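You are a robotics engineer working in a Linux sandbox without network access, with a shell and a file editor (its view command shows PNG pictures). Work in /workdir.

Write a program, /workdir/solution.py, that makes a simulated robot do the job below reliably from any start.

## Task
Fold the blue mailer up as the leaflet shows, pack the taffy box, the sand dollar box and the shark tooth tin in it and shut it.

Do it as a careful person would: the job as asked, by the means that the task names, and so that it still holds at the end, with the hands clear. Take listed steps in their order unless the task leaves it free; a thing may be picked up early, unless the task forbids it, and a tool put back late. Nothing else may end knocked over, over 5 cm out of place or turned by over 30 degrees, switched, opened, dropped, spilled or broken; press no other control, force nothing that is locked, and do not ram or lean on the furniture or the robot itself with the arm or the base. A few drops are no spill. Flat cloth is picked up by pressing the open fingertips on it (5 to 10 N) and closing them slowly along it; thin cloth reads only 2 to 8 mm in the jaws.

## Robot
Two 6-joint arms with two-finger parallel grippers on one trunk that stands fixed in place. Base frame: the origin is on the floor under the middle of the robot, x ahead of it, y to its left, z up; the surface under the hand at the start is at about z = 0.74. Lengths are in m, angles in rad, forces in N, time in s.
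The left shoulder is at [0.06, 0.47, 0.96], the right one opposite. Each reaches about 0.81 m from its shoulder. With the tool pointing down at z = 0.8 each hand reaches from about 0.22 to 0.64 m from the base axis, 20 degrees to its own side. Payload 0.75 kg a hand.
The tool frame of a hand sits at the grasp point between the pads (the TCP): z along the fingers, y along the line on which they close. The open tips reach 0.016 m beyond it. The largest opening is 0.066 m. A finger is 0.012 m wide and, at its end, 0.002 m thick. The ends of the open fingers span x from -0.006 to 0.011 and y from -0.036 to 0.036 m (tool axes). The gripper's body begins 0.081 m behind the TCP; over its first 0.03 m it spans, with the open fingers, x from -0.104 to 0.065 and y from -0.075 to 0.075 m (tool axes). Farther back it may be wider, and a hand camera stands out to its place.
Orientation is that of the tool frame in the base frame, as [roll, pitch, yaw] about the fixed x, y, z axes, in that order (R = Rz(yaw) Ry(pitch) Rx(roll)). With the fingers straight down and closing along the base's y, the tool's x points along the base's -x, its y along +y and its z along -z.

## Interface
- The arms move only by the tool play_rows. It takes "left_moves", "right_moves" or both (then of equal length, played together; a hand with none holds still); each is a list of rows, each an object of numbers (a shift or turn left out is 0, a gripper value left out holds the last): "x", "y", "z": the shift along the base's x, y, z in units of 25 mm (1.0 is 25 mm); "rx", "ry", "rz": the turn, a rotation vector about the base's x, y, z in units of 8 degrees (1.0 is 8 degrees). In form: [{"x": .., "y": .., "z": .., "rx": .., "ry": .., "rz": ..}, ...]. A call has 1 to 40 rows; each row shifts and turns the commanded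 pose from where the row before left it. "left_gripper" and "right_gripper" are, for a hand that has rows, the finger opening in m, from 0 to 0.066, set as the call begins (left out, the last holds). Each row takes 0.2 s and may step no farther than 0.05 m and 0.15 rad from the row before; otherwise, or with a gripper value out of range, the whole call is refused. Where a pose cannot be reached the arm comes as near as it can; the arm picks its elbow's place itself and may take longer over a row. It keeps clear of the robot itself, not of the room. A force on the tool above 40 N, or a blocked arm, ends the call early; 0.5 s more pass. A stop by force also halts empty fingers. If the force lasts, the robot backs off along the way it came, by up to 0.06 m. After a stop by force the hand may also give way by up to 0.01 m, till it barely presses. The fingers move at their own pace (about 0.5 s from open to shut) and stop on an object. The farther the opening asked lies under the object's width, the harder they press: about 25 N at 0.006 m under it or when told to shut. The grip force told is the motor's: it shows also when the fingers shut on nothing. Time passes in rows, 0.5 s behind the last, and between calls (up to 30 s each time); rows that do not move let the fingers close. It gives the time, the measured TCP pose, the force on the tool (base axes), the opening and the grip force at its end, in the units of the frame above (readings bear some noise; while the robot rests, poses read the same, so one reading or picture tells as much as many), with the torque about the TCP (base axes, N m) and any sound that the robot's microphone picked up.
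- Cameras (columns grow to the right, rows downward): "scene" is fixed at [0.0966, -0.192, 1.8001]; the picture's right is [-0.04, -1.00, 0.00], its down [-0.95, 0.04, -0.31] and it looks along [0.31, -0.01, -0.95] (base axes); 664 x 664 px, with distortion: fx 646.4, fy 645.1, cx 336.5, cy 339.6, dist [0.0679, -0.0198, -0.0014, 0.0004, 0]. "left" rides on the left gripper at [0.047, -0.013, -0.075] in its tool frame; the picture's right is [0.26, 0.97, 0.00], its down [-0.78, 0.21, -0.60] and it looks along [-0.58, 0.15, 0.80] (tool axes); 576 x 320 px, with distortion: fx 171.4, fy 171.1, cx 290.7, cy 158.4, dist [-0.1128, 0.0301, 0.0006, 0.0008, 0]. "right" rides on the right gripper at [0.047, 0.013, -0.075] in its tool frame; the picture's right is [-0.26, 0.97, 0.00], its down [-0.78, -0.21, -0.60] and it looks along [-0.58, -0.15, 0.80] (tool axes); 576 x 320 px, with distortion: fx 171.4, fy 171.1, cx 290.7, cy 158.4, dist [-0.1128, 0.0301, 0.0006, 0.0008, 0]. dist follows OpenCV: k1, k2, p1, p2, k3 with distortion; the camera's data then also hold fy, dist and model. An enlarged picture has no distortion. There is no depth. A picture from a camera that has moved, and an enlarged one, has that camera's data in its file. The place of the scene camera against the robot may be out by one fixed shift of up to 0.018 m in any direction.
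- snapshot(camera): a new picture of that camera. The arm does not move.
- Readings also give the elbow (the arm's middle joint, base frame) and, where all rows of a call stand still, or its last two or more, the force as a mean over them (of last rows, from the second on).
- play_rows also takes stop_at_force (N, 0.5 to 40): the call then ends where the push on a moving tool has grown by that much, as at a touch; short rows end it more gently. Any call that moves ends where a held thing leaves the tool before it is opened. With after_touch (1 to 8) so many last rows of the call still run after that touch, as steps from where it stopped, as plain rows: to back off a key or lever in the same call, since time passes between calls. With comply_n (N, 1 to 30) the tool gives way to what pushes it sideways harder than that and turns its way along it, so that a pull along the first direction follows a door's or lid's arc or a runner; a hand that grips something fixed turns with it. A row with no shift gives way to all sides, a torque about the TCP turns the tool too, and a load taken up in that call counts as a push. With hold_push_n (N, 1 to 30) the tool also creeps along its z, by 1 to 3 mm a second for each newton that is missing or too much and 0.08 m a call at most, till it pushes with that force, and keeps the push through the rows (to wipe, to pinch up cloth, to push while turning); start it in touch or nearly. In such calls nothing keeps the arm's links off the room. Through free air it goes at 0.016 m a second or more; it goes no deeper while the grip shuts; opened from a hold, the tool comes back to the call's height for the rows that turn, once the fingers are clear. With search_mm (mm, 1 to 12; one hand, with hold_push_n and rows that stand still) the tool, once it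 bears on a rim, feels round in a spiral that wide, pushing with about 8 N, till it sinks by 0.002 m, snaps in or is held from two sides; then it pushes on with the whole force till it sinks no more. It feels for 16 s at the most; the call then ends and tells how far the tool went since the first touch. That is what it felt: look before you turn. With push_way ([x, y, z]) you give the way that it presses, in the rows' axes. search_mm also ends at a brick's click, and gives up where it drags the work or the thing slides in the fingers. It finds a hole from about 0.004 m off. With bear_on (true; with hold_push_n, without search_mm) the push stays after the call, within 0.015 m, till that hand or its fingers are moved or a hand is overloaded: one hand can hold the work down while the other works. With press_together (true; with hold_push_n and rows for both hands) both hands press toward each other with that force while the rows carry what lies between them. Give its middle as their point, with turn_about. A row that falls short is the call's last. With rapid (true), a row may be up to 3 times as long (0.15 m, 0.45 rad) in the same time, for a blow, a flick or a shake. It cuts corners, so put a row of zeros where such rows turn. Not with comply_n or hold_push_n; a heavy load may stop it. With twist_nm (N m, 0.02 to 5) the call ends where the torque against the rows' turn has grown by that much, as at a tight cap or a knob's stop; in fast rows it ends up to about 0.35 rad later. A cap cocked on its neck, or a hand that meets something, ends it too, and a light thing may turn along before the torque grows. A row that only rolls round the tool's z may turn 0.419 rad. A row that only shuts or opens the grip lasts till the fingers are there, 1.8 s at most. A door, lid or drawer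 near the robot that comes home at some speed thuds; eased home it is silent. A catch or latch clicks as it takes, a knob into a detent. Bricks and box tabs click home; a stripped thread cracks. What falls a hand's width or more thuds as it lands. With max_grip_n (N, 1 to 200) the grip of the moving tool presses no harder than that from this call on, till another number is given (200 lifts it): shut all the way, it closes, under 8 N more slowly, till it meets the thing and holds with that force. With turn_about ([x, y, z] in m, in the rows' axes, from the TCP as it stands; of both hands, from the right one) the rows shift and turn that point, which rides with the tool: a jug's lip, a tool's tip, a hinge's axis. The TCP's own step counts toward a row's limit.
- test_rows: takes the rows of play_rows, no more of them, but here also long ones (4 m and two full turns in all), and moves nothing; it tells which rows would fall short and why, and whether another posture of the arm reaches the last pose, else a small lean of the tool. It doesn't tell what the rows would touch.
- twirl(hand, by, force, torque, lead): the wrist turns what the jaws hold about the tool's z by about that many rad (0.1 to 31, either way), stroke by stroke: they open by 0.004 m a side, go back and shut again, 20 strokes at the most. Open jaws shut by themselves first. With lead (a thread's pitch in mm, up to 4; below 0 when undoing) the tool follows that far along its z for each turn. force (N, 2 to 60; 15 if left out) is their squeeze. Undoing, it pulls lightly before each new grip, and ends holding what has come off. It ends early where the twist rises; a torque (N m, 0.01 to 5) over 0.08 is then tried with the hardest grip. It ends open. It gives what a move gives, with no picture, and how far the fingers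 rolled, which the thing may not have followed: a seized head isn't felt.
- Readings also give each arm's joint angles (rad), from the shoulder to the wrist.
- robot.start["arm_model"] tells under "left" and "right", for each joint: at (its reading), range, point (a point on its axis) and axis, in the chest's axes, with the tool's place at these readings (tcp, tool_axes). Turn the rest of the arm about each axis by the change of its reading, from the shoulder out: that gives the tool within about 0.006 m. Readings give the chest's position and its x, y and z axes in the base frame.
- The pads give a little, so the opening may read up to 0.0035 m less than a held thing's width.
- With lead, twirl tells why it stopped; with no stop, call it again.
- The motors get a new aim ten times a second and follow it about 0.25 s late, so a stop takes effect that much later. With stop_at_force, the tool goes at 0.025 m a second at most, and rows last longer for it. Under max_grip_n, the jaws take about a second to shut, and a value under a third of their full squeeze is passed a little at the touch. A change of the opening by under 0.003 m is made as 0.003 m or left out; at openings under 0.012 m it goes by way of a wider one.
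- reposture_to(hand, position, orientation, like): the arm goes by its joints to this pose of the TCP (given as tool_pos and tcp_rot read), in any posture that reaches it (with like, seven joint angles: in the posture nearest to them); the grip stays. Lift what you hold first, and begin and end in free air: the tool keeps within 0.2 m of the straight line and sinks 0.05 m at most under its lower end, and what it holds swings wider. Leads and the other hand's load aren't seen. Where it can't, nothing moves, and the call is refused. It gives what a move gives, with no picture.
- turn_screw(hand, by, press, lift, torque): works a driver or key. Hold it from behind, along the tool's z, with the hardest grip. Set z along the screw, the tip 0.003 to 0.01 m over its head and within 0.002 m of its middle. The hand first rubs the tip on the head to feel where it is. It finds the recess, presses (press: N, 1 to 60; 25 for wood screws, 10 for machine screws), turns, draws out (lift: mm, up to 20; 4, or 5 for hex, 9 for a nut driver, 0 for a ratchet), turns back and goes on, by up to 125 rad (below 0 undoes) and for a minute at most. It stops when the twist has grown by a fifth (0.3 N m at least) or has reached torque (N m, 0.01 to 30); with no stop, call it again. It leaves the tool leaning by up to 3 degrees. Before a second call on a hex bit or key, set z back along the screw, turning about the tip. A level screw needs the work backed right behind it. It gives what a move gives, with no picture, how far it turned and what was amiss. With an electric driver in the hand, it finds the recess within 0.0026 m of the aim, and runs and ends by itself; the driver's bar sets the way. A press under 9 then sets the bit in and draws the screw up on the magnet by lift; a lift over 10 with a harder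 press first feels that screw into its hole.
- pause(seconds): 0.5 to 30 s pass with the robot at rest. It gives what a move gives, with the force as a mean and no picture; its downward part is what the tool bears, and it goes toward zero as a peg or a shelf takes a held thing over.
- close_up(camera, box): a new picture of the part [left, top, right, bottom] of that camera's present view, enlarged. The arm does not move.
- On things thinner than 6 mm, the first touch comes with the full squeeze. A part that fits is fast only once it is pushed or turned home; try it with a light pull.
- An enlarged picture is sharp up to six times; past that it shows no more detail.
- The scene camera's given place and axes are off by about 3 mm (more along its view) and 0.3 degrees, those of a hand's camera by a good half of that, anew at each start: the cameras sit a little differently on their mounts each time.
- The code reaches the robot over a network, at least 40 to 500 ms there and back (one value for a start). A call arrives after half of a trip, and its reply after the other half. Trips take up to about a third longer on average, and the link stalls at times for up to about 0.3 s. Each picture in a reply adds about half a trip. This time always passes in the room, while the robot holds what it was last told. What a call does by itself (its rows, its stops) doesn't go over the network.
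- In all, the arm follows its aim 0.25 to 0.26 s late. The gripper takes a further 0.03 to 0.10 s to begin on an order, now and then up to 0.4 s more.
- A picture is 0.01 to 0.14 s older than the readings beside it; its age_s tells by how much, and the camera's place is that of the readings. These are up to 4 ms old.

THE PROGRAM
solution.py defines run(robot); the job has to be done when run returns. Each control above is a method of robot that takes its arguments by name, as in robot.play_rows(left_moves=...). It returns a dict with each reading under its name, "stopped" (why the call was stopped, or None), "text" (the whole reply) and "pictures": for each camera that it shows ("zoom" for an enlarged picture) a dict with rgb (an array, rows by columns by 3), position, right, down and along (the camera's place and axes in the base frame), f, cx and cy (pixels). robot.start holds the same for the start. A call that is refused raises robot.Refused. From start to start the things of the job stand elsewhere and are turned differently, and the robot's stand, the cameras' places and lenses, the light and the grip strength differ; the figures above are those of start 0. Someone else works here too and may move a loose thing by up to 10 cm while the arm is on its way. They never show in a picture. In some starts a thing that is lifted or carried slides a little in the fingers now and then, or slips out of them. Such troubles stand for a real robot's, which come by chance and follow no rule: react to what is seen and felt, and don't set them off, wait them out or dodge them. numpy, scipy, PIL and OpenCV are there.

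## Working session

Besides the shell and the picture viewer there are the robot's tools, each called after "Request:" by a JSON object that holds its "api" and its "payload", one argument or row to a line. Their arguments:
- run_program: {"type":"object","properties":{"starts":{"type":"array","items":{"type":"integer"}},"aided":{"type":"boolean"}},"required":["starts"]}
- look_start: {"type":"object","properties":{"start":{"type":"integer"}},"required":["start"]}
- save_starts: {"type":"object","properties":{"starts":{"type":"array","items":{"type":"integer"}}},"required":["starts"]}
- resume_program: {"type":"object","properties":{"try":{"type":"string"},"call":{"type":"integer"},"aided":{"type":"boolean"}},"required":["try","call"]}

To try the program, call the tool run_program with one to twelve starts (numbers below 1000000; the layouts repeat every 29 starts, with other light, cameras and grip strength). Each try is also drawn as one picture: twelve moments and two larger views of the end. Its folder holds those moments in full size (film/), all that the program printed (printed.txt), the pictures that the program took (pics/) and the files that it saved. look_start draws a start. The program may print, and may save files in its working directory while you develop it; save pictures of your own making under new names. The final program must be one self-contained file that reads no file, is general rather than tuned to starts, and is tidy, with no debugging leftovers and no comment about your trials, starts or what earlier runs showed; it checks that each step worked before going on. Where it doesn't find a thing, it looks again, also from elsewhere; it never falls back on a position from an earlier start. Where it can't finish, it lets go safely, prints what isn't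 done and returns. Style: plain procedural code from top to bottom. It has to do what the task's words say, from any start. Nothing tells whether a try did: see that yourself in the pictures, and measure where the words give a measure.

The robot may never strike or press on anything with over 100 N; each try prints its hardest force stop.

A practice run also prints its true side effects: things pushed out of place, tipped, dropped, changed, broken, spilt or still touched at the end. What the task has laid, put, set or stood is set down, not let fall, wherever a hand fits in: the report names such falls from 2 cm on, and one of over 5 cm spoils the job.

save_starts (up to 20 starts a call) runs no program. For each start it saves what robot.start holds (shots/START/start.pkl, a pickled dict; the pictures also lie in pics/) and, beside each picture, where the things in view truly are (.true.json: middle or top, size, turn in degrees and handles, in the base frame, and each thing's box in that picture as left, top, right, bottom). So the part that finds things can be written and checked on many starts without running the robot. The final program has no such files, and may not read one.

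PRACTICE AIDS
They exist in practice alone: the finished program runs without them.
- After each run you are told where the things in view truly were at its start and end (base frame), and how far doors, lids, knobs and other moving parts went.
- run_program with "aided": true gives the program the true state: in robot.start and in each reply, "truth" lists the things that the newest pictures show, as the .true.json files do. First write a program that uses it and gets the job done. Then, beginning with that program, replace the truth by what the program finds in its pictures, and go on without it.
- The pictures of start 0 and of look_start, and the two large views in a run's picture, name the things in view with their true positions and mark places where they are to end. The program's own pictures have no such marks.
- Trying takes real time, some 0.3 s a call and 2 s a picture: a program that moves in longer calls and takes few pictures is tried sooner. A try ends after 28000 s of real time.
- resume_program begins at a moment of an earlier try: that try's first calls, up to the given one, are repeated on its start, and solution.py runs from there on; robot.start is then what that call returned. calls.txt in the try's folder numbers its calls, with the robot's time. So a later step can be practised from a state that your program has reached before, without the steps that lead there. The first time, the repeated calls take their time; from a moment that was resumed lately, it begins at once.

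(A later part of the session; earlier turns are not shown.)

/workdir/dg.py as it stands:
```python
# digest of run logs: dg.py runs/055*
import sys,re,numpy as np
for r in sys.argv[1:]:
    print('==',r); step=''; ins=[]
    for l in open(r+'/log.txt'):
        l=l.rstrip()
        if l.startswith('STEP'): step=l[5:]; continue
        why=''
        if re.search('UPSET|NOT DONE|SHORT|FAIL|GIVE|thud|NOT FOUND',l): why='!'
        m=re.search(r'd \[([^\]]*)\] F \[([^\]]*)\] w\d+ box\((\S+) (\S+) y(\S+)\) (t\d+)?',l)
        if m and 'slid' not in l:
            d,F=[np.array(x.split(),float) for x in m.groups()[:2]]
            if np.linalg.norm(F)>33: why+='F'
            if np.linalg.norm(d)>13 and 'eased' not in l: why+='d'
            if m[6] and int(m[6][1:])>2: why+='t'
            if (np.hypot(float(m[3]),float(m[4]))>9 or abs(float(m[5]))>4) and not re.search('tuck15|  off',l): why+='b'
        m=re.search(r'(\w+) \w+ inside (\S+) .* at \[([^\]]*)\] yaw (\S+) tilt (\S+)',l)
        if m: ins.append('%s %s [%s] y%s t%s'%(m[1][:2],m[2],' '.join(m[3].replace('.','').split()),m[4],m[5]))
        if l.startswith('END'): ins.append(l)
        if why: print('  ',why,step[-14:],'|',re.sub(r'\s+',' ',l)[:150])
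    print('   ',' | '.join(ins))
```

View /workdir/m0.png

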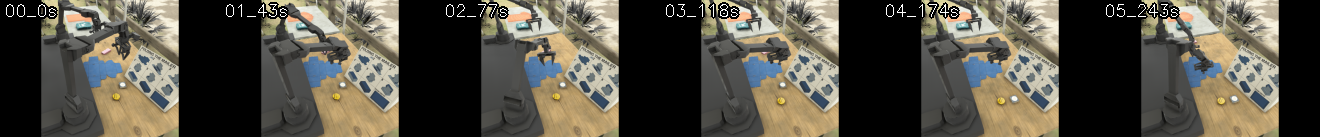

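Request:
{"api": "run_program", "payload": {
  "starts": [3005,3008,3002],
  "aided": true
}}

```text
start 3005: the program ran to its end; ended at 994 s after 629 calls; force stops 0; side effects: none; picture: runs/066_start3005/film.png
truly, at the start (base frame, m): blue mailer middle [0.316, -0.068, 0.741], turned -102.0 degrees; taffy box middle [0.525, 0.178, 0.748], turned 147.0 degrees; blue mailer inside top [0.32, -0.069, 0.743], turned -102.0 degrees; sand dollar box middle [0.64, -0.143, 0.748], turned 126.0 degrees; shark tooth tin middle [0.401, -0.276, 0.748], turned 128.0 degrees; blue mailer left wall top middle [0.348, 0.078, 0.741], turned to -0.0 degrees (shut 90.0, open 0.0); blue mailer left inner wall middle [0.354, 0.109, 0.741], turned to -0.0 degrees (shut 90.0, open 0.0); blue mailer left outer wall middle [0.341, 0.047, 0.741], turned to -0.0 degrees (shut 90.0, open 0.0); blue mailer left front ear middle [0.261, 0.054, 0.741], turned to -0.0 degrees (shut 90.0, open 0.0); blue mailer left back ear middle [0.416, 0.02, 0.741], turned to 0.0 degrees (shut 90.0, open 0.0); blue mailer right back ear middle [0.37, -0.19, 0.741], turned to 0.0 degrees (shut 90.0, open 0.0); blue mailer right lid wing middle [0.451, -0.198, 0.741], turned to 0.0 degrees (shut 90.0, open 0.0); blue mailer right inner wall middle [0.277, -0.245, 0.741], turned to -0.0 degrees (shut 90.0, open 0.0); blue mailer right wall top middle [0.284, -0.215, 0.741], turned to -0.0 degrees (shut 90.0, open 0.0); blue mailer front wall middle [0.237, -0.051, 0.741], turned to 0.0 degrees (shut 90.0, open 0.0); blue mailer left lid wing middle [0.493, -0.007, 0.741], turned to 0.0 degrees (shut 90.0, open 0.0)
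truly, at the end (base frame, m): blue mailer middle [0.398, 0.003, 0.741], turned -89.0 degrees; blue mailer left wall top middle [0.396, 0.088, 0.8], turned to 81.4 degrees (shut 90.0, open 0.0); blue mailer right wall top middle [0.4, -0.082, 0.799], turned to 94.7 degrees (shut 90.0, open 0.0); blue mailer left outer wall middle [0.396, 0.091, 0.771], turned to 89.6 degrees (shut 90.0, open 0.0); blue mailer right outer wall middle [0.4, -0.086, 0.771], turned to 89.5 degrees (shut 90.0, open 0.0); blue mailer left inner wall middle [0.396, 0.084, 0.772], turned to 97.8 degrees (shut 90.0, open 0.0); blue mailer left front ear middle [0.367, 0.087, 0.769], turned to 89.4 degrees (shut 90.0, open 0.0); blue mailer left lid wing middle [0.397, 0.078, 0.776], turned to 96.4 degrees (shut 90.0, open 0.0); blue mailer right front ear middle [0.371, -0.083, 0.769], turned to 89.4 degrees (shut 90.0, open 0.0); blue mailer right inner wall middle [0.4, -0.079, 0.771], turned to 84.5 degrees (shut 90.0, open 0.0); blue mailer right lid wing middle [0.401, -0.072, 0.776], turned to 96.4 degrees (shut 90.0, open 0.0); blue mailer lid middle [0.399, 0.003, 0.797], turned to 91.4 degrees (shut 90.0, open 0.0); blue mailer front wall middle [0.346, 0.002, 0.77], turned to 89.3 degrees (shut 90.0, open 0.0); blue mailer tuck flap middle [0.349, 0.002, 0.77], turned to 88.1 degrees (shut 90.0, open 0.0); blue mailer back wall middle [0.449, 0.004, 0.771], turned to 91.1 degrees (shut 90.0, open 0.0); leaflet middle [0.736, -0.474, 0.873], turned -95.0 degrees
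truly, parts that move: blue mailer left wall top turns from 90 (shut) to 0 (open) degrees: -0 at the start, -0 to 95.3 on the way, 81.4 at the end; blue mailer left inner wall turns from 90 (shut) to 0 (open) degrees: -0 at the start, -0.1 to 110.6 on the way, 97.8 at the end; blue mailer left outer wall turns from 90 (shut) to 0 (open) degrees: -0 at the start, -0 to 90.3 on the way, 89.6 at the end; blue mailer left front ear turns from 90 (shut) to 0 (open) degrees: -0 at the start, -29 to 157.3 on the way, 89.4 at the end; blue mailer left back ear turns from 90 (shut) to 0 (open) degrees: 0 at the start, -36.9 to 150.1 on the way, 89.5 at the end; blue mailer right back ear turns from 90 (shut) to 0 (open) degrees: 0 at the start, -36.9 to 154.2 on the way, 89.5 at the end; blue mailer right lid wing turns from 90 (shut) to 0 (open) degrees: 0 at the start, 0 to 171.2 on the way, 96.4 at the end; blue mailer right inner wall turns from 90 (shut) to 0 (open) degrees: -0 at the start, -0.1 to 110.2 on the way, 84.5 at the end

start 3008: the program ran to its end; ended at 1088 s after 647 calls; force stops 0; side effects: none; picture: runs/066_start3008/film.png
truly, at the start (base frame, m): blue mailer middle [0.264, -0.031, 0.741], turned -103.0 degrees; taffy box middle [0.466, 0.21, 0.748], turned 27.0 degrees; blue mailer inside top [0.268, -0.031, 0.743], turned -103.0 degrees; sand dollar box middle [0.434, -0.297, 0.748], turned 170.0 degrees; shark tooth tin middle [0.341, -0.385, 0.748], turned 59.0 degrees; blue mailer left back ear middle [0.364, 0.057, 0.741], turned to 0.0 degrees (shut 90.0, open 0.0); blue mailer left outer wall middle [0.289, 0.084, 0.741], turned to -0.0 degrees (shut 90.0, open 0.0); blue mailer left wall top middle [0.297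, 0.116, 0.741], turned to -0.0 degrees (shut 90.0, open 0.0); blue mailer left inner wall middle [0.304, 0.146, 0.741], turned to -0.0 degrees (shut 90.0, open 0.0); blue mailer left lid wing middle [0.441, 0.03, 0.741], turned to 0.0 degrees (shut 90.0, open 0.0); blue mailer back wall middle [0.342, -0.048, 0.741], turned to -0.0 degrees (shut 90.0, open 0.0); blue mailer left front ear middle [0.21, 0.092, 0.741], turned to -0.0 degrees (shut 90.0, open 0.0); blue mailer lid middle [0.419, -0.066, 0.741], turned to -0.0 degrees (shut 90.0, open 0.0); blue mailer front wall middle [0.185, -0.013, 0.741], turned to 0.0 degrees (shut 90.0, open 0.0); blue mailer right lid wing middle [0.398, -0.161, 0.741], turned to 0.0 degrees (shut 90.0, open 0.0); leaflet middle [0.639, -0.382, 0.873], turned -75.0 degrees
truly, at the end (base frame, m): blue mailer left wall top middle [0.387, 0.093, 0.8], turned to 88.1 degrees (shut 90.0, open 0.0); blue mailer right wall top middle [0.387, -0.078, 0.799], turned to 94.9 degrees (shut 90.0, open 0.0); blue mailer left outer wall middle [0.387, 0.096, 0.771], turned to 89.5 degrees (shut 90.0, open 0.0); blue mailer left inner wall middle [0.387, 0.089, 0.772], turned to 91.2 degrees (shut 90.0, open 0.0); blue mailer right outer wall middle [0.387, -0.081, 0.771], turned to 89.5 degrees (shut 90.0, open 0.0); blue mailer right inner wall middle [0.387, -0.074, 0.771], turned to 84.4 degrees (shut 90.0, open 0.0); blue mailer right lid wing middle [0.388, -0.066, 0.776], turned to 98.9 degrees (shut 90.0, open 0.0); blue mailer lid middle [0.387, 0.008, 0.797], turned to 91.5 degrees (shut 90.0, open 0.0); blue mailer front wall middle [0.335, 0.007, 0.77], turned to 89.3 degrees (shut 90.0, open 0.0); blue mailer tuck flap middle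 [0.338, 0.007, 0.769], turned to 88.0 degrees (shut 90.0, open 0.0); leaflet middle [0.665, -0.364, 0.873], turned -82.0 degrees; blue mailer back wall middle [0.438, 0.008, 0.771], turned to 91.1 degrees (shut 90.0, open 0.0)
truly, parts that move: blue mailer left back ear turns from 90 (shut) to 0 (open) degrees: 0 at the start, -38.7 to 154.6 on the way, 89.5 at the end; blue mailer left outer wall turns from 90 (shut) to 0 (open) degrees: -0 at the start, -0 to 90.4 on the way, 89.5 at the end; blue mailer left wall top turns from 90 (shut) to 0 (open) degrees: -0 at the start, -0 to 98.6 on the way, 88.1 at the end; blue mailer left inner wall turns from 90 (shut) to 0 (open) degrees: -0 at the start, -0.1 to 110.8 on the way, 91.2 at the end; blue mailer left lid wing turns from 90 (shut) to 0 (open) degrees: 0 at the start, -27.1 to 166.2 on the way, 95.1 at the end; blue mailer back wall turns from 90 (shut) to 0 (open) degrees: -0 at the start, -0 to 149.5 on the way, 91.1 at the end; blue mailer left front ear turns from 90 (shut) to 0 (open) degrees: -0 at the start, -40.3 to 159.9 on the way, 89.4 at the end; blue mailer lid turns from 90 (shut) to 0 (open) degrees: -0 at the start, -51.9 to 91.5 on the way, 91.5 at the end
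setting the shark tooth tin aside: stopped in row 3 (right hand): the held thing left the tool; the commanded pose is now the measured one

start 3002: the program ran to its end; ended at 1174 s after 597 calls; force stops 0; side effects: none; picture: runs/066_start3002/film.png
truly, at the start (base frame, m): blue mailer middle [0.354, 0.026, 0.741], turned -38.0 degrees; taffy box middle [0.326, 0.311, 0.748], turned -83.0 degrees; blue mailer inside top [0.356, 0.029, 0.743], turned -38.0 degrees; sand dollar box middle [0.502, -0.181, 0.748], turned -9.0 degrees; shark tooth tin middle [0.64, -0.259, 0.748], turned 79.0 degrees; blue mailer front wall middle [0.305, -0.037, 0.741], turned to 0.0 degrees (shut 90.0, open 0.0); blue mailer left outer wall middle [0.261, 0.098, 0.741], turned to -0.0 degrees (shut 90.0, open 0.0); blue mailer left wall top middle [0.235, 0.118, 0.741], turned to -0.0 degrees (shut 90.0, open 0.0); blue mailer left inner wall middle [0.21, 0.137, 0.741], turned to -0.0 degrees (shut 90.0, open 0.0); blue mailer left back ear middle [0.317, 0.155, 0.741], turned to 0.0 degrees (shut 90.0, open 0.0); blue mailer right front ear middle [0.39, -0.102, 0.741], turned to -0.0 degrees (shut 90.0, open 0.0); blue mailer left front ear middle [0.22, 0.03, 0.741], turned to -0.0 degrees (shut 90.0, open 0.0); blue mailer back wall middle [0.403, 0.09, 0.741], turned to -0.0 degrees (shut 90.0, open 0.0); blue mailer left lid wing middle [0.374, 0.213, 0.741], turned to 0.0 degrees (shut 90.0, open 0.0); blue mailer right outer wall middle [0.447, -0.046, 0.741], turned to -0.0 degrees (shut 90.0, open 0.0); blue mailer right wall top middle [0.472, -0.065, 0.741], turned to -0.0 degrees (shut 90.0, open 0.0)
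truly, at the end (base frame, m): blue mailer middle [0.395, 0.001, 0.741], turned -91.0 degrees; blue mailer left wall top middle [0.397, 0.086, 0.8], turned to 90.4 degrees (shut 90.0, open 0.0); blue mailer right wall top middle [0.392, -0.084, 0.799], turned to 94.6 degrees (shut 90.0, open 0.0); blue mailer left outer wall middle [0.397, 0.089, 0.771], turned to 89.5 degrees (shut 90.0, open 0.0); blue mailer right outer wall middle [0.392, -0.088, 0.771], turned to 89.5 degrees (shut 90.0, open 0.0); blue mailer left inner wall middle [0.397, 0.082, 0.771], turned to 88.9 degrees (shut 90.0, open 0.0); blue mailer right inner wall middle [0.393, -0.081, 0.771], turned to 84.7 degrees (shut 90.0, open 0.0); blue mailer right lid wing middle [0.394, -0.073, 0.776], turned to 99.4 degrees (shut 90.0, open 0.0); blue mailer lid middle [0.395, 0.001, 0.797], turned to 91.5 degrees (shut 90.0, open 0.0); blue mailer front wall middle [0.343, 0.002, 0.77], turned to 89.3 degrees (shut 90.0, open 0.0); blue mailer tuck flap middle [0.346, 0.002, 0.77], turned to 88.1 degrees (shut 90.0, open 0.0); blue mailer back wall middle [0.446, 0.0, 0.771], turned to 91.1 degrees (shut 90.0, open 0.0)
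truly, parts that move: blue mailer front wall turns from 90 (shut) to 0 (open) degrees: 0 at the start, 0 to 147.7 on the way, 89.3 at the end; blue mailer left outer wall turns from 90 (shut) to 0 (open) degrees: -0 at the start, -0 to 90.3 on the way, 89.5 at the end; blue mailer left wall top turns from 90 (shut) to 0 (open) degrees: -0 at the start, -0 to 97.1 on the way, 90.4 at the end; blue mailer left inner wall turns from 90 (shut) to 0 (open) degrees: -0 at the start, -0 to 109.6 on the way, 88.9 at the end; blue mailer left back ear turns from 90 (shut) to 0 (open) degrees: 0 at the start, -27.9 to 152.4 on the way, 89.4 at the end; blue mailer right front ear turns from 90 (shut) to 0 (open) degrees: -0 at the start, -31.1 to 158.4 on the way, 89.4 at the end; blue mailer left front ear turns from 90 (shut) to 0 (open) degrees: -0 at the start, -31.1 to 156.9 on the way, 89.4 at the end; blue mailer back wall turns from 90 (shut) to 0 (open) degrees: -0 at the start, -0 to 146.9 on the way, 91.1 at the end
```

```bash
cd /workdir; wc -l *.py | tail -60; ls runs | tail -20; cat B F; python3 dg.py runs/066_start3008 | head -120
```

```text
   112 act.py
   220 core.py
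    82 dev.py
    21 dg.py
    78 dry.py
    16 e30.py
    27 e31.py
    87 find.py
    41 fit0.py
   319 fold.py
    77 geo.py
     6 head.py
   212 items.py
    26 kin.py
    28 lay.py
    64 lib0.py
   147 lid.py
    72 main.py
    12 mont.py
    25 rect.py
   315 see.py
  1643 solution.py
    70 start.py
     9 t1.py
     6 t10.py
     9 t11.py
    16 t12.py
    16 t13.py
    14 t14.py
    23 t15.py
    20 t16.py
     8 t17.py
    17 t18.py
    12 t19.py
    13 t2.py
    33 t20.py
    25 t21.py
    14 t22.py
    12 t23.py
    10 t24.py
    41 t25.py
    18 t26.py
    16 t27.py
    17 t28.py
    20 t29.py
    14 t3.py
    12 t4.py
    12 t5.py
     9 t6.py
    39 t7.py
    20 t8.py
    15 t9.py
     7 tail.py
  4197 total
058_start1040
059_start1035
059_start1037
059_start1038
059_start1041
059_start1057
059_start1061
065_start3000
065_start3001
065_start3002
065_start3003
065_start3004
065_start3005
065_start3006
065_start3007
065_start3008
065_start3009
066_start3002
066_start3005
066_start3008
#!/bin/bash
cd /workdir; ./mk core.py dev.py see.py find.py act.py start.py items.py fold.py lid.py main.py tail.py "$@"
#!/usr/bin/env python3
# final build: no dev code
import re,ast,py_compile
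src=open('head.py').read()+''.join(open(f).read() for f in 'core.py see.py find.py act.py start.py items.py fold.py lid.py main.py'.split())
src=src.replace('    resume(robot)  #dev','    begin(robot)')
src='\n'.join(l for l in src.split('\n') if not l.rstrip().endswith('#dev'))
src=re.sub(r'\n{4,}','\n\n\n',src).rstrip()+'\n'
open('solution.py','w').write(src); py_compile.compile('solution.py',doraise=True)
t=ast.parse(src)
defs=[n.name for n in t.body if isinstance(n,(ast.FunctionDef,ast.ClassDef))]+[x.id for n in t.body if isinstance(n,ast.Assign) for tg in n.targets for x in ast.walk(tg) if isinstance(x,ast.Name)]
used=[n.id for n in ast.walk(t) if isinstance(n,ast.Name) and isinstance(n.ctx,ast.Load)]
print('unused',[d for d in defs if d not in used],'dups',[d for d in set(defs) if defs.count(d)>1])
for f in t.body:
    if isinstance(f,ast.FunctionDef):
        st={n.id for n in ast.walk(f) if isinstance(n,ast.Name) and isinstance(n.ctx,ast.Store)}|{a.arg for a in f.args.args}
        ld={n.id for n in ast.walk(f) if isinstance(n,ast.Name) and isinstance(n.ctx,ast.Load)}
        if st-ld-{'_'}: print('unused in',f.name,st-ld-{'_'})
import builtins
allst={n.id for n in ast.walk(t) if isinstance(n,ast.Name) and isinstance(n.ctx,ast.Store)}|{n.arg for n in ast.walk(t) if isinstance(n,ast.arg)}|{n.name for n in ast.walk(t) if isinstance(n,(ast.FunctionDef,ast.ClassDef,ast.ExceptHandler))}|{(a.asname or a.name) for n in ast.walk(t) if isinstance(n,(ast.Import,ast.ImportFrom)) for a in n.names}
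print('undefined',{u for u in used if u not in allst and not hasattr(builtins,u)})
print(src.count('\n'),'lines; long:',[(i+1,len(l)) for i,l in enumerate(src.split('\n')) if len(l)>125])
== runs/066_start3008
   ! ooth tin aside | UPSET setting the shark tooth tin aside stopped in row 3 (right hand): the held thing left the tool; the commanded pose is now the measured one
   ! utting the lid |  SHORT call 633 right row 1 (row 1: the arm can't take that pose from this posture; short by 0.0 m and 0.087 rad)
    ta 3.00 [-2 -2 11] y0 t0 | do 1.86 [-30 -1 27] y1 t0 | to 2.69 [30 -4 27] y34 t0 | END 91.5 88.0
```

```bash
cd /workdir; cat head.py core.py dev.py
```

```text
"""Fold the blue mailer up, pack the taffy box, the sand dollar box and the shark tooth tin in it, and shut it.

The flat blank serves to calibrate the arms and the cameras. After each step a model of the mailer's panels is fitted
to the pictures, and a step that has not worked is done again. The mailer's frame has u to its right, v toward its lid
and w upward from the middle of its floor, in mm; hinge angles are in degrees from flat.
"""
from contextlib import suppress

import cv2
import numpy as np
from scipy.ndimage import map_coordinates
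from scipy.spatial import ConvexHull
from scipy.spatial.transform import Rotation

S = {}
SIDE = {"left": 1, "right": -1}
OTHER = {"left": "right", "right": "left"}
TABLE = 0.74
OPEN = 0.066
UP = np.array([0, 0, 1.0])
DOWN = np.diag([-1.0, 1.0, -1.0])
UPPER, BEND = np.hypot(0.0596, 0.3), np.arctan2(0.0596, 0.3)
LINKS = np.array([[0, 0, 0], [0.0596, 0, 0.3], [0, 0, 0.2], [0, 0, 0.1], [0, 0, 0.105], [0, 0, 0.095]])
STIFFNESS = np.array([90.0, 265, 227, 40, 80, 30])
NO_PUSH = np.zeros(3)


class Upset(Exception):
    """A step has gone wrong and may be tried again."""


class GiveUp(Exception):
    """A step can't be done."""


def rot(v):
    return cv2.Rodrigues(np.array(v, float))[0]


def rotvec(R):
    return Rotation.from_matrix(R).as_rotvec()


def about(axis, degrees):
    return rot(np.eye(3)["xyz".index(axis)] * np.radians(degrees))


def unit(v):
    return np.array(v, float) / np.linalg.norm(v)


def aim(z, x):
    """Tool axes with the fingers along z and the camera's side toward x."""
    z = unit(z)
    x = unit(np.array(x, float) - z * np.dot(x, z))
    return np.array([x, np.cross(z, x), z]).T


def shoulder(hand):
    return np.array([0.06, 0.47 * SIDE[hand], 0.96])


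def links(hand, q):
    """Places of the joints and of the TCP, and the tool's axes."""
    points, R = [shoulder(hand)], np.eye(3)
    for axis, angle, link in zip((2, 1, 1, 2, 1, 2), q, LINKS):
        R = R @ rot(np.eye(3)[axis] * angle)
        points.append(points[-1] + R @ link)
    return np.array(points), R


def forward(hand, q):
    points, R = links(hand, q)
    return points[-1], R


def inverse(hand, p, R, near=None):
    wrist = p - 0.2 * R[:, 2] - shoulder(hand)
    d = min(np.linalg.norm(wrist), UPPER + 0.2999)
    q1 = np.arctan2(wrist[1], wrist[0])
    lean = np.arctan2(np.hypot(wrist[0], wrist[1]), wrist[2])
    q2 = lean - np.arccos((UPPER ** 2 + d * d - 0.09) / (2 * UPPER * d)) - BEND
    q3 = lean + np.arccos((0.09 + d * d - UPPER ** 2) / (0.6 * d)) - q2
    M = (rot([0, 0, q1]) @ rot([0, q2 + q3, 0])).T @ R
    q = np.array([q1, q2, q3, np.arctan2(M[1, 2], M[0, 2]), np.arccos(np.clip(M[2, 2], -1, 1)),
                  np.arctan2(M[2, 1], -M[2, 0])])
    if near is None:
        return q
    both = [q, q + [0, 0, 0, np.pi, -2 * q[4], np.pi]]
    for c in both:
        c[[3, 5]] = near[[3, 5]] + (c[[3, 5]] - near[[3, 5]] + np.pi) % (2 * np.pi) - np.pi
    return min(both, key=lambda c: np.abs(c - near).sum())


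def true_pose(hand, q, error=None):
    """Where the tool truly is at these joint readings; error: joint offsets, base shift and turn."""
    e = S["error"][hand] if error is None else error
    p, R = forward(hand, q + e[:6])
    Q = rot(e[9:12])
    return shoulder(hand) + e[6:9] + Q @ (p - shoulder(hand)), Q @ R


def joints_for(hand, p, R, near=None):
    e = S["error"][hand]
    Q = rot(e[9:12]).T
    return inverse(hand, shoulder(hand) + Q @ (p - shoulder(hand) - e[6:9]), Q @ R, near) - e[:6]


def read_pose(hand):
    reply = S["reply"]
    return np.array(reply[hand + "_tool_pos"]), Rotation.from_euler("xyz", reply[hand + "_tcp_rot"]).as_matrix()


def read_joints(hand):
    q = np.array(S["reply"][hand + "_joint angles"])[[0, 1, 3, 4, 5, 6]]
    q[[0, 3, 5]] *= -SIDE[hand]
    return inverse(hand, *read_pose(hand), near=q)


def where(hand):
    return true_pose(hand, read_joints(hand))


def lag(hand, q, way):
    """How far the joints rest from their command: sag, and friction against the way they last moved."""
    points = links(hand, q)[0]
    reach = np.linalg.norm(points[4, :2] - points[0, :2])
    load = 0.45 + 1.45 * reach
    sag = np.array([0, 0.94 * load, 0.38, 0, 0, 0])
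    friction = np.array([0.10, 0.70 * load, 0.42, 0.18, 0.22, 0.16])
    return np.radians(sag - friction * way)


def give(hand, q, push):
    """How far the soft joints have to be commanded beyond q for the fingertips to push with that force."""
    points, R = links(hand, q)
    across = [-np.sin(q[0]), np.cos(q[0]), 0]
    forearm = unit(points[4] - points[3])
    axes = np.array([[0, 0, 1], across, across, forearm, R @ [np.sin(q[5]), np.cos(q[5]), 0], R[:, 2]])
    return np.cross(axes, points[-1] + 0.016 * R[:, 2] - points[:-1]) @ push / STIFFNESS


def between(a, b, t):
    """A way point is a place, axes and, if given, the force that the fingertips exert there."""
    a, b = (*a, NO_PUSH), (*b, NO_PUSH)
    return a[0] + t * (b[0] - a[0]), rot(t * rotvec(b[1] @ a[1].T)) @ a[1], a[2] + t * (b[2] - a[2])


def rows_for(paths, step, turn):
    """Rows that take the hands' true poses through their way points, and the state after each row."""
    rows = {hand: [] for hand in paths}
    states = {hand: [] for hand in paths}
    now = {hand: S["arm"][hand] for hand in paths}
    for i in range(max(len(path) for path in paths.values())):
        ends = {hand: (now[hand]["goal"], path[min(i, len(path) - 1)]) for hand, path in paths.items()}
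        n = max(max(np.linalg.norm(b[0] - a[0]) / step, np.linalg.norm(rotvec(b[1] @ a[1].T)) / turn)
                for a, b in ends.values())
        n = max(1, int(np.ceil(n - 1e-6)))
        for k in range(1, n + 1):
            for hand, (a, b) in ends.items():
                old, goal = now[hand], between(a, b, k / n)
                q = joints_for(hand, *goal[:2], near=old["q"])
                q = q + give(hand, q, goal[2])
                ahead = q - old["trail"]
                way = np.clip(old["way"] + 0.75 * ahead / np.radians(0.12), -1, 1)
                command = forward(hand, q - lag(hand, q, way))
                shift, spin = command[0] - old["command"][0], rotvec(command[1] @ old["command"][1].T)
                over = max(1, np.linalg.norm(shift) / 0.0495, np.linalg.norm(spin) / 0.148)
                shift, spin = shift / over, spin / over
                command = (old["command"][0] + shift, rot(spin) @ old["command"][1])
                now[hand] = {"goal": goal, "q": q, "trail": q - 0.25 * ahead, "way": way, "command": command}
                states[hand].append(now[hand])
                values = np.r_[shift / 0.025, np.degrees(spin) / 8]
                rows[hand].append(dict(zip(("x", "y", "z", "rx", "ry", "rz"), map(float, values))))
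    return rows, states


def order(control, **args):
    S["reply"] = getattr(S["robot"], control)(**args)
    S["heard"] += [line for line in S["reply"]["text"].splitlines() if line.startswith("heard")]
    return S["reply"]


def move(paths, step=0.03, turn=0.11, grip=None, **options):
    """Play way points (true poses in the base frame)."""
    rows, states = rows_for(paths, step, turn)
    count = len(next(iter(rows.values())))
    for first in range(0, count, 40):
        args = {hand + "_moves": rows[hand][first:first + 40] for hand in paths}
        args.update({hand + "_gripper": float(width) for hand, width in (grip or {}).items()})
        reply = order("play_rows", **args, **options)
        if reply["stopped"] or any("out of reach" in key for key in reply):
            for hand in SIDE if reply["stopped"] else paths:
                rest_here(hand)
            if reply["stopped"]:
                raise Upset(reply["stopped"])
            return
        for hand in paths:
            state = states[hand][first:first + 40][-1]
            S["arm"][hand] = dict(state, trail=state["q"])


def rest_here(hand, command=None):
    """Go on from where the hand is; a command that isn't known is estimated, till the next swing."""
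    q = read_joints(hand)
    if command is None:
        command = forward(hand, q - lag(hand, q, 0.3))
        S["adrift"].add(hand)
    S["arm"][hand] = {"goal": where(hand), "q": q, "trail": q, "way": np.zeros(6), "command": command}


def trim(*hands):
    """In free air: let the next move start from where the joints have come to rest."""
    for hand in hands:
        S["arm"][hand] = dict(S["arm"][hand], trail=read_joints(hand))


def swing(hand, p, R):
    """Go by the joints, which also makes the commanded pose known."""
    q = joints_for(hand, p, R)
    p, R = forward(hand, q)
    like = q * [-SIDE[hand], 1, 1, -SIDE[hand], 1, -SIDE[hand]]
    order("reposture_to", hand=hand, position=p.tolist(), like=np.insert(like, 2, 0).tolist(),
          orientation=Rotation.from_matrix(R).as_euler("xyz").tolist())
    S["adrift"].discard(hand)
    rest_here(hand, None if S["reply"]["stopped"] else (p, R))
import pickle, os, glob, time
np.set_printoptions(precision=4,suppress=True,linewidth=200)
ASSIST=False; UNTIL=None
class Done(Exception): pass
def log(*a):
    with open('log.txt','a') as f: print(*a,file=f)
class Counted:
    def __init__(s,r,n=0): s.r=r; s.n=n; s.start=r.start; s.Refused=r.Refused; s.last=None; s.T={x['name']:dict(x,n=n) for x in r.start.get('truth',[])}
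    def __getattr__(s,k):
        f=getattr(s.r,k)
        def g(**kw):
            s.n+=1; r=f(**kw); s.last=r; s.T.update({x['name']:dict(x,n=s.n) for x in r.get('truth',[])})
            if r.get('stopped'): log('  STOP call',s.n,r['stopped'][:110])
            for line in r.get('text','').split('\n'):
                if any(w in line.lower() for w in ('sound','click','heard','thud','microph')): log('  TEXT',s.n,line[:140])
            for q in r:
                if 'out of reach' in q: log('  SHORT call',s.n,q[:5],r[q])
            return r
        return g
def ckpt(name):
    if 'DRY' in globals(): return
    wait(.5); S['stage']=S.get('stage',0)+1
    d={k:v for k,v in S.items() if k not in('robot','scene','views')}; d['n']=S['robot'].n; d['T']=S['robot'].T; d['scene']=slim(S['scene']); d['views']=[slim(v) for v in S.get('views',[])]
    r=S['reply']; pickle.dump(d,open('ck_%d_%.1f_%.3f.pkl'%(d['n'],r['clock'],r['left_tool_pos'][0]),'wb')); log('CKPT',name,d['n'],'t=%.0f'%r['clock'])
    if UNTIL and UNTIL in name: raise Done
def resume(robot):
    """begin, or pick up the checkpoint that matches robot.start"""
    r=robot.start
    if r.get('clock',0)<1: begin(Counted(robot)); S['skip']=0; return
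    fs=sorted(glob.glob('/workdir/runs/*/ck_*_%.1f_%.3f.pkl'%(r['clock'],r['left_tool_pos'][0])))
    if not fs:
        fs=[f for f in sorted(glob.glob('/workdir/runs/*/ck_*_*_%.3f.pkl'%r['left_tool_pos'][0])) if abs(float(f.split('_')[-2])-r['clock'])<3]
    d=pickle.load(open(fs[-1],'rb')); S.update(d); S['robot']=Counted(robot,d['n']); S['robot'].T=d['T']; S['reply']=r; S['skip']=d['stage']
    S['views']=[coloured(as_view(v['name'],v)|({'q':v['q']} if 'q' in v else {})) for v in d['views']]; log('RESUMED',fs[-1])
def skip():
    S['skip']-=1; return S['skip']>=0
def tdict(r): return {x['name']:x for x in r.get('truth',[])}
UV={'':(0,0),' right inner wall':(181.3,0),' left inner wall':(-181.3,0),' right wall top':(149.8,0),' left wall top':(-149.8,0),' right outer wall':(117.4,0),' left outer wall':(-117.4,0),' left front ear':(-107.3,-79.1),' right front ear':(107.3,-79.1),' left back ear':(-107.3,79.1),' right back ear':(107.3,79.1)}
def flat_truth(T):
    m=T['blue mailer']
    k=[n for n in UV if 'blue mailer'+n in T and T['blue mailer'+n].get('n')==m.get('n') and T['blue mailer'+n]['centre'][2]<.7445 and abs(T['blue mailer'+n].get('now',0))<3]
    if len(k)<4: return np.array([*m['centre'][:2],.74]),about('z',m['yaw'])
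    A=np.array([UV[n] for n in k])/1000@[1,1j]; B=np.array([T['blue mailer'+n]['centre'][:2] for n in k])@[1,1j]
    a=np.angle(((B-B.mean())*np.conj(A-A.mean())).sum()); c=B.mean()-A.mean()*np.exp(1j*a)
    return np.array([c.real,c.imag,.74]),about('z',np.degrees(a))
SHORT={'front wall':'F','back wall':'B','lid':'Lid','tuck flap':'Tuck'}; MINE={'front':'F','back':'B','lid':'Lid','tuck':'Tuck'}
for s_,n_ in (('l','left'),('r','right')):
    for a_,b_ in (('front ear','FE'),('back ear','BE'),('outer wall','O'),('wall top','T'),('inner wall','I'),('lid wing','W')): SHORT[n_+' '+a_]=s_+b_; MINE[n_+' '+a_.replace('lid ','')]=s_+b_
def tangles(T=None):
    return {SHORT[n[12:]]:t['now'] for n,t in (S['robot'].T if T is None else T).items() if 'now' in t and n[12:] in SHORT}
def boxoff():
    T=S['robot'].T
    if 'blue mailer' not in T: return np.zeros(3)
    c,M=flat_truth(T); return np.r_[local(c-S.get('gauge',0))[:2],(yaw_of(M)-yaw_of(S['box'][1])+180)%360-180]
def offby(): return 'box(%.0f %.0f y%.0f)'%tuple(boxoff())
def changes():
    A=tangles(); old=S.get('shown',{}); d={k:v for k,v in A.items() if abs(v-old.get(k,0))>2.5}; S['shown']={**old,**d}
    return ' '.join('%s=%.0f'%kv for kv in sorted(d.items()))
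def show(tag,h,tip=(3,0,15)):
    tip=np.array(tip)/1000; p,R=where(h); g,Rg=S['arm'][h]['goal'][:2]; r=S['reply']; m=S['robot'].T.get('blue mailer',{})
    log('  ',tag,h[0],'tip',local(p+R@tip).round().astype(int),'d',(local(p+R@tip)-local(g+Rg@tip)).round().astype(int),'F',(S['box'][1].T@r[h+'_contact_force']).round().astype(int),'w%.0f'%(r[h+'_grip_width']*1e3),offby(),'t%s'%m['tilt'] if m.get('tilt') else '',changes())
def slim(v): return {k:x for k,x in v.items() if not (isinstance(x,np.ndarray) and x.shape==v['rgb'].shape[:2])}
def keep(name,views,**more):
    S['k']=S.get('k',0)+1
    pickle.dump(dict(balance=S['balance'],views=[slim(v) for v in views],box=S.get('box'),angles=dict(S['angles']),error=dict(S['error']),truth=dict(S['robot'].T),gauge=S.get('gauge',0),n=S['robot'].n,**more),open('v%02d_%s.pkl'%(S['k'],name),'wb'))
def report(box,misfits,changed,loose):
    names=changed+[n for n in loose if n not in changed]
    A=tangles(); d=boxoff(); moved=local(box[0])[:2]
    err={n:S['angles'].get(n,0)-A[MINE[n]] for n in S['angles'] if MINE[n] in A}
    bad=bool(A) and (np.hypot(*d[:2])>6 or abs(d[2])>3 or any(abs(err.get(n,0))>15 for n in changed))
    log('  LOOK %d'%S['k'],'FAIL'*int(bad),'err(%.1f %.1f y%.1f)'%tuple(d),'moved %.0f'%np.hypot(*moved),'mis',' '.join('%.3g'%m for m in misfits),' '.join('%s=%.0f(%+.0f)'%(MINE[n],S['angles'][n],err.get(n,np.nan)) for n in names if n in changed or abs(err.get(n,0))>6))
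    if bad and ASSIST:
        c,M=flat_truth(S['robot'].T); S['box']=c-S['gauge'],M; S['angles'].update({n:A[MINE[n]] for n in S['angles'] if MINE[n] in A})
def itemoff(name):
    t=S['robot'].T.get(name); f=S['items'].get(name)
    if not t or not f: return 'no truth' if f else 'NOT FOUND'
    p=180 if name==TAFFY else 90
    return 'err %s y%.0f'%(((np.array(t['centre'])-S['gauge']-f[0])[:2]*1e3).round(),0 if name==TIN else (t['yaw']-f[1]+p/2)%p-p/2)
def truthof(name):
    t=S['robot'].T.get(name)
    if not t: return ''
    c,M=flat_truth(S['robot'].T); return 'at %s yaw %.0f tilt %s'%((M.T@(np.array(t['centre'])-c)*1e3).round(),(t.get('yaw',0)-yaw_of(M)+45)%90-45,t.get('tilt'))
```

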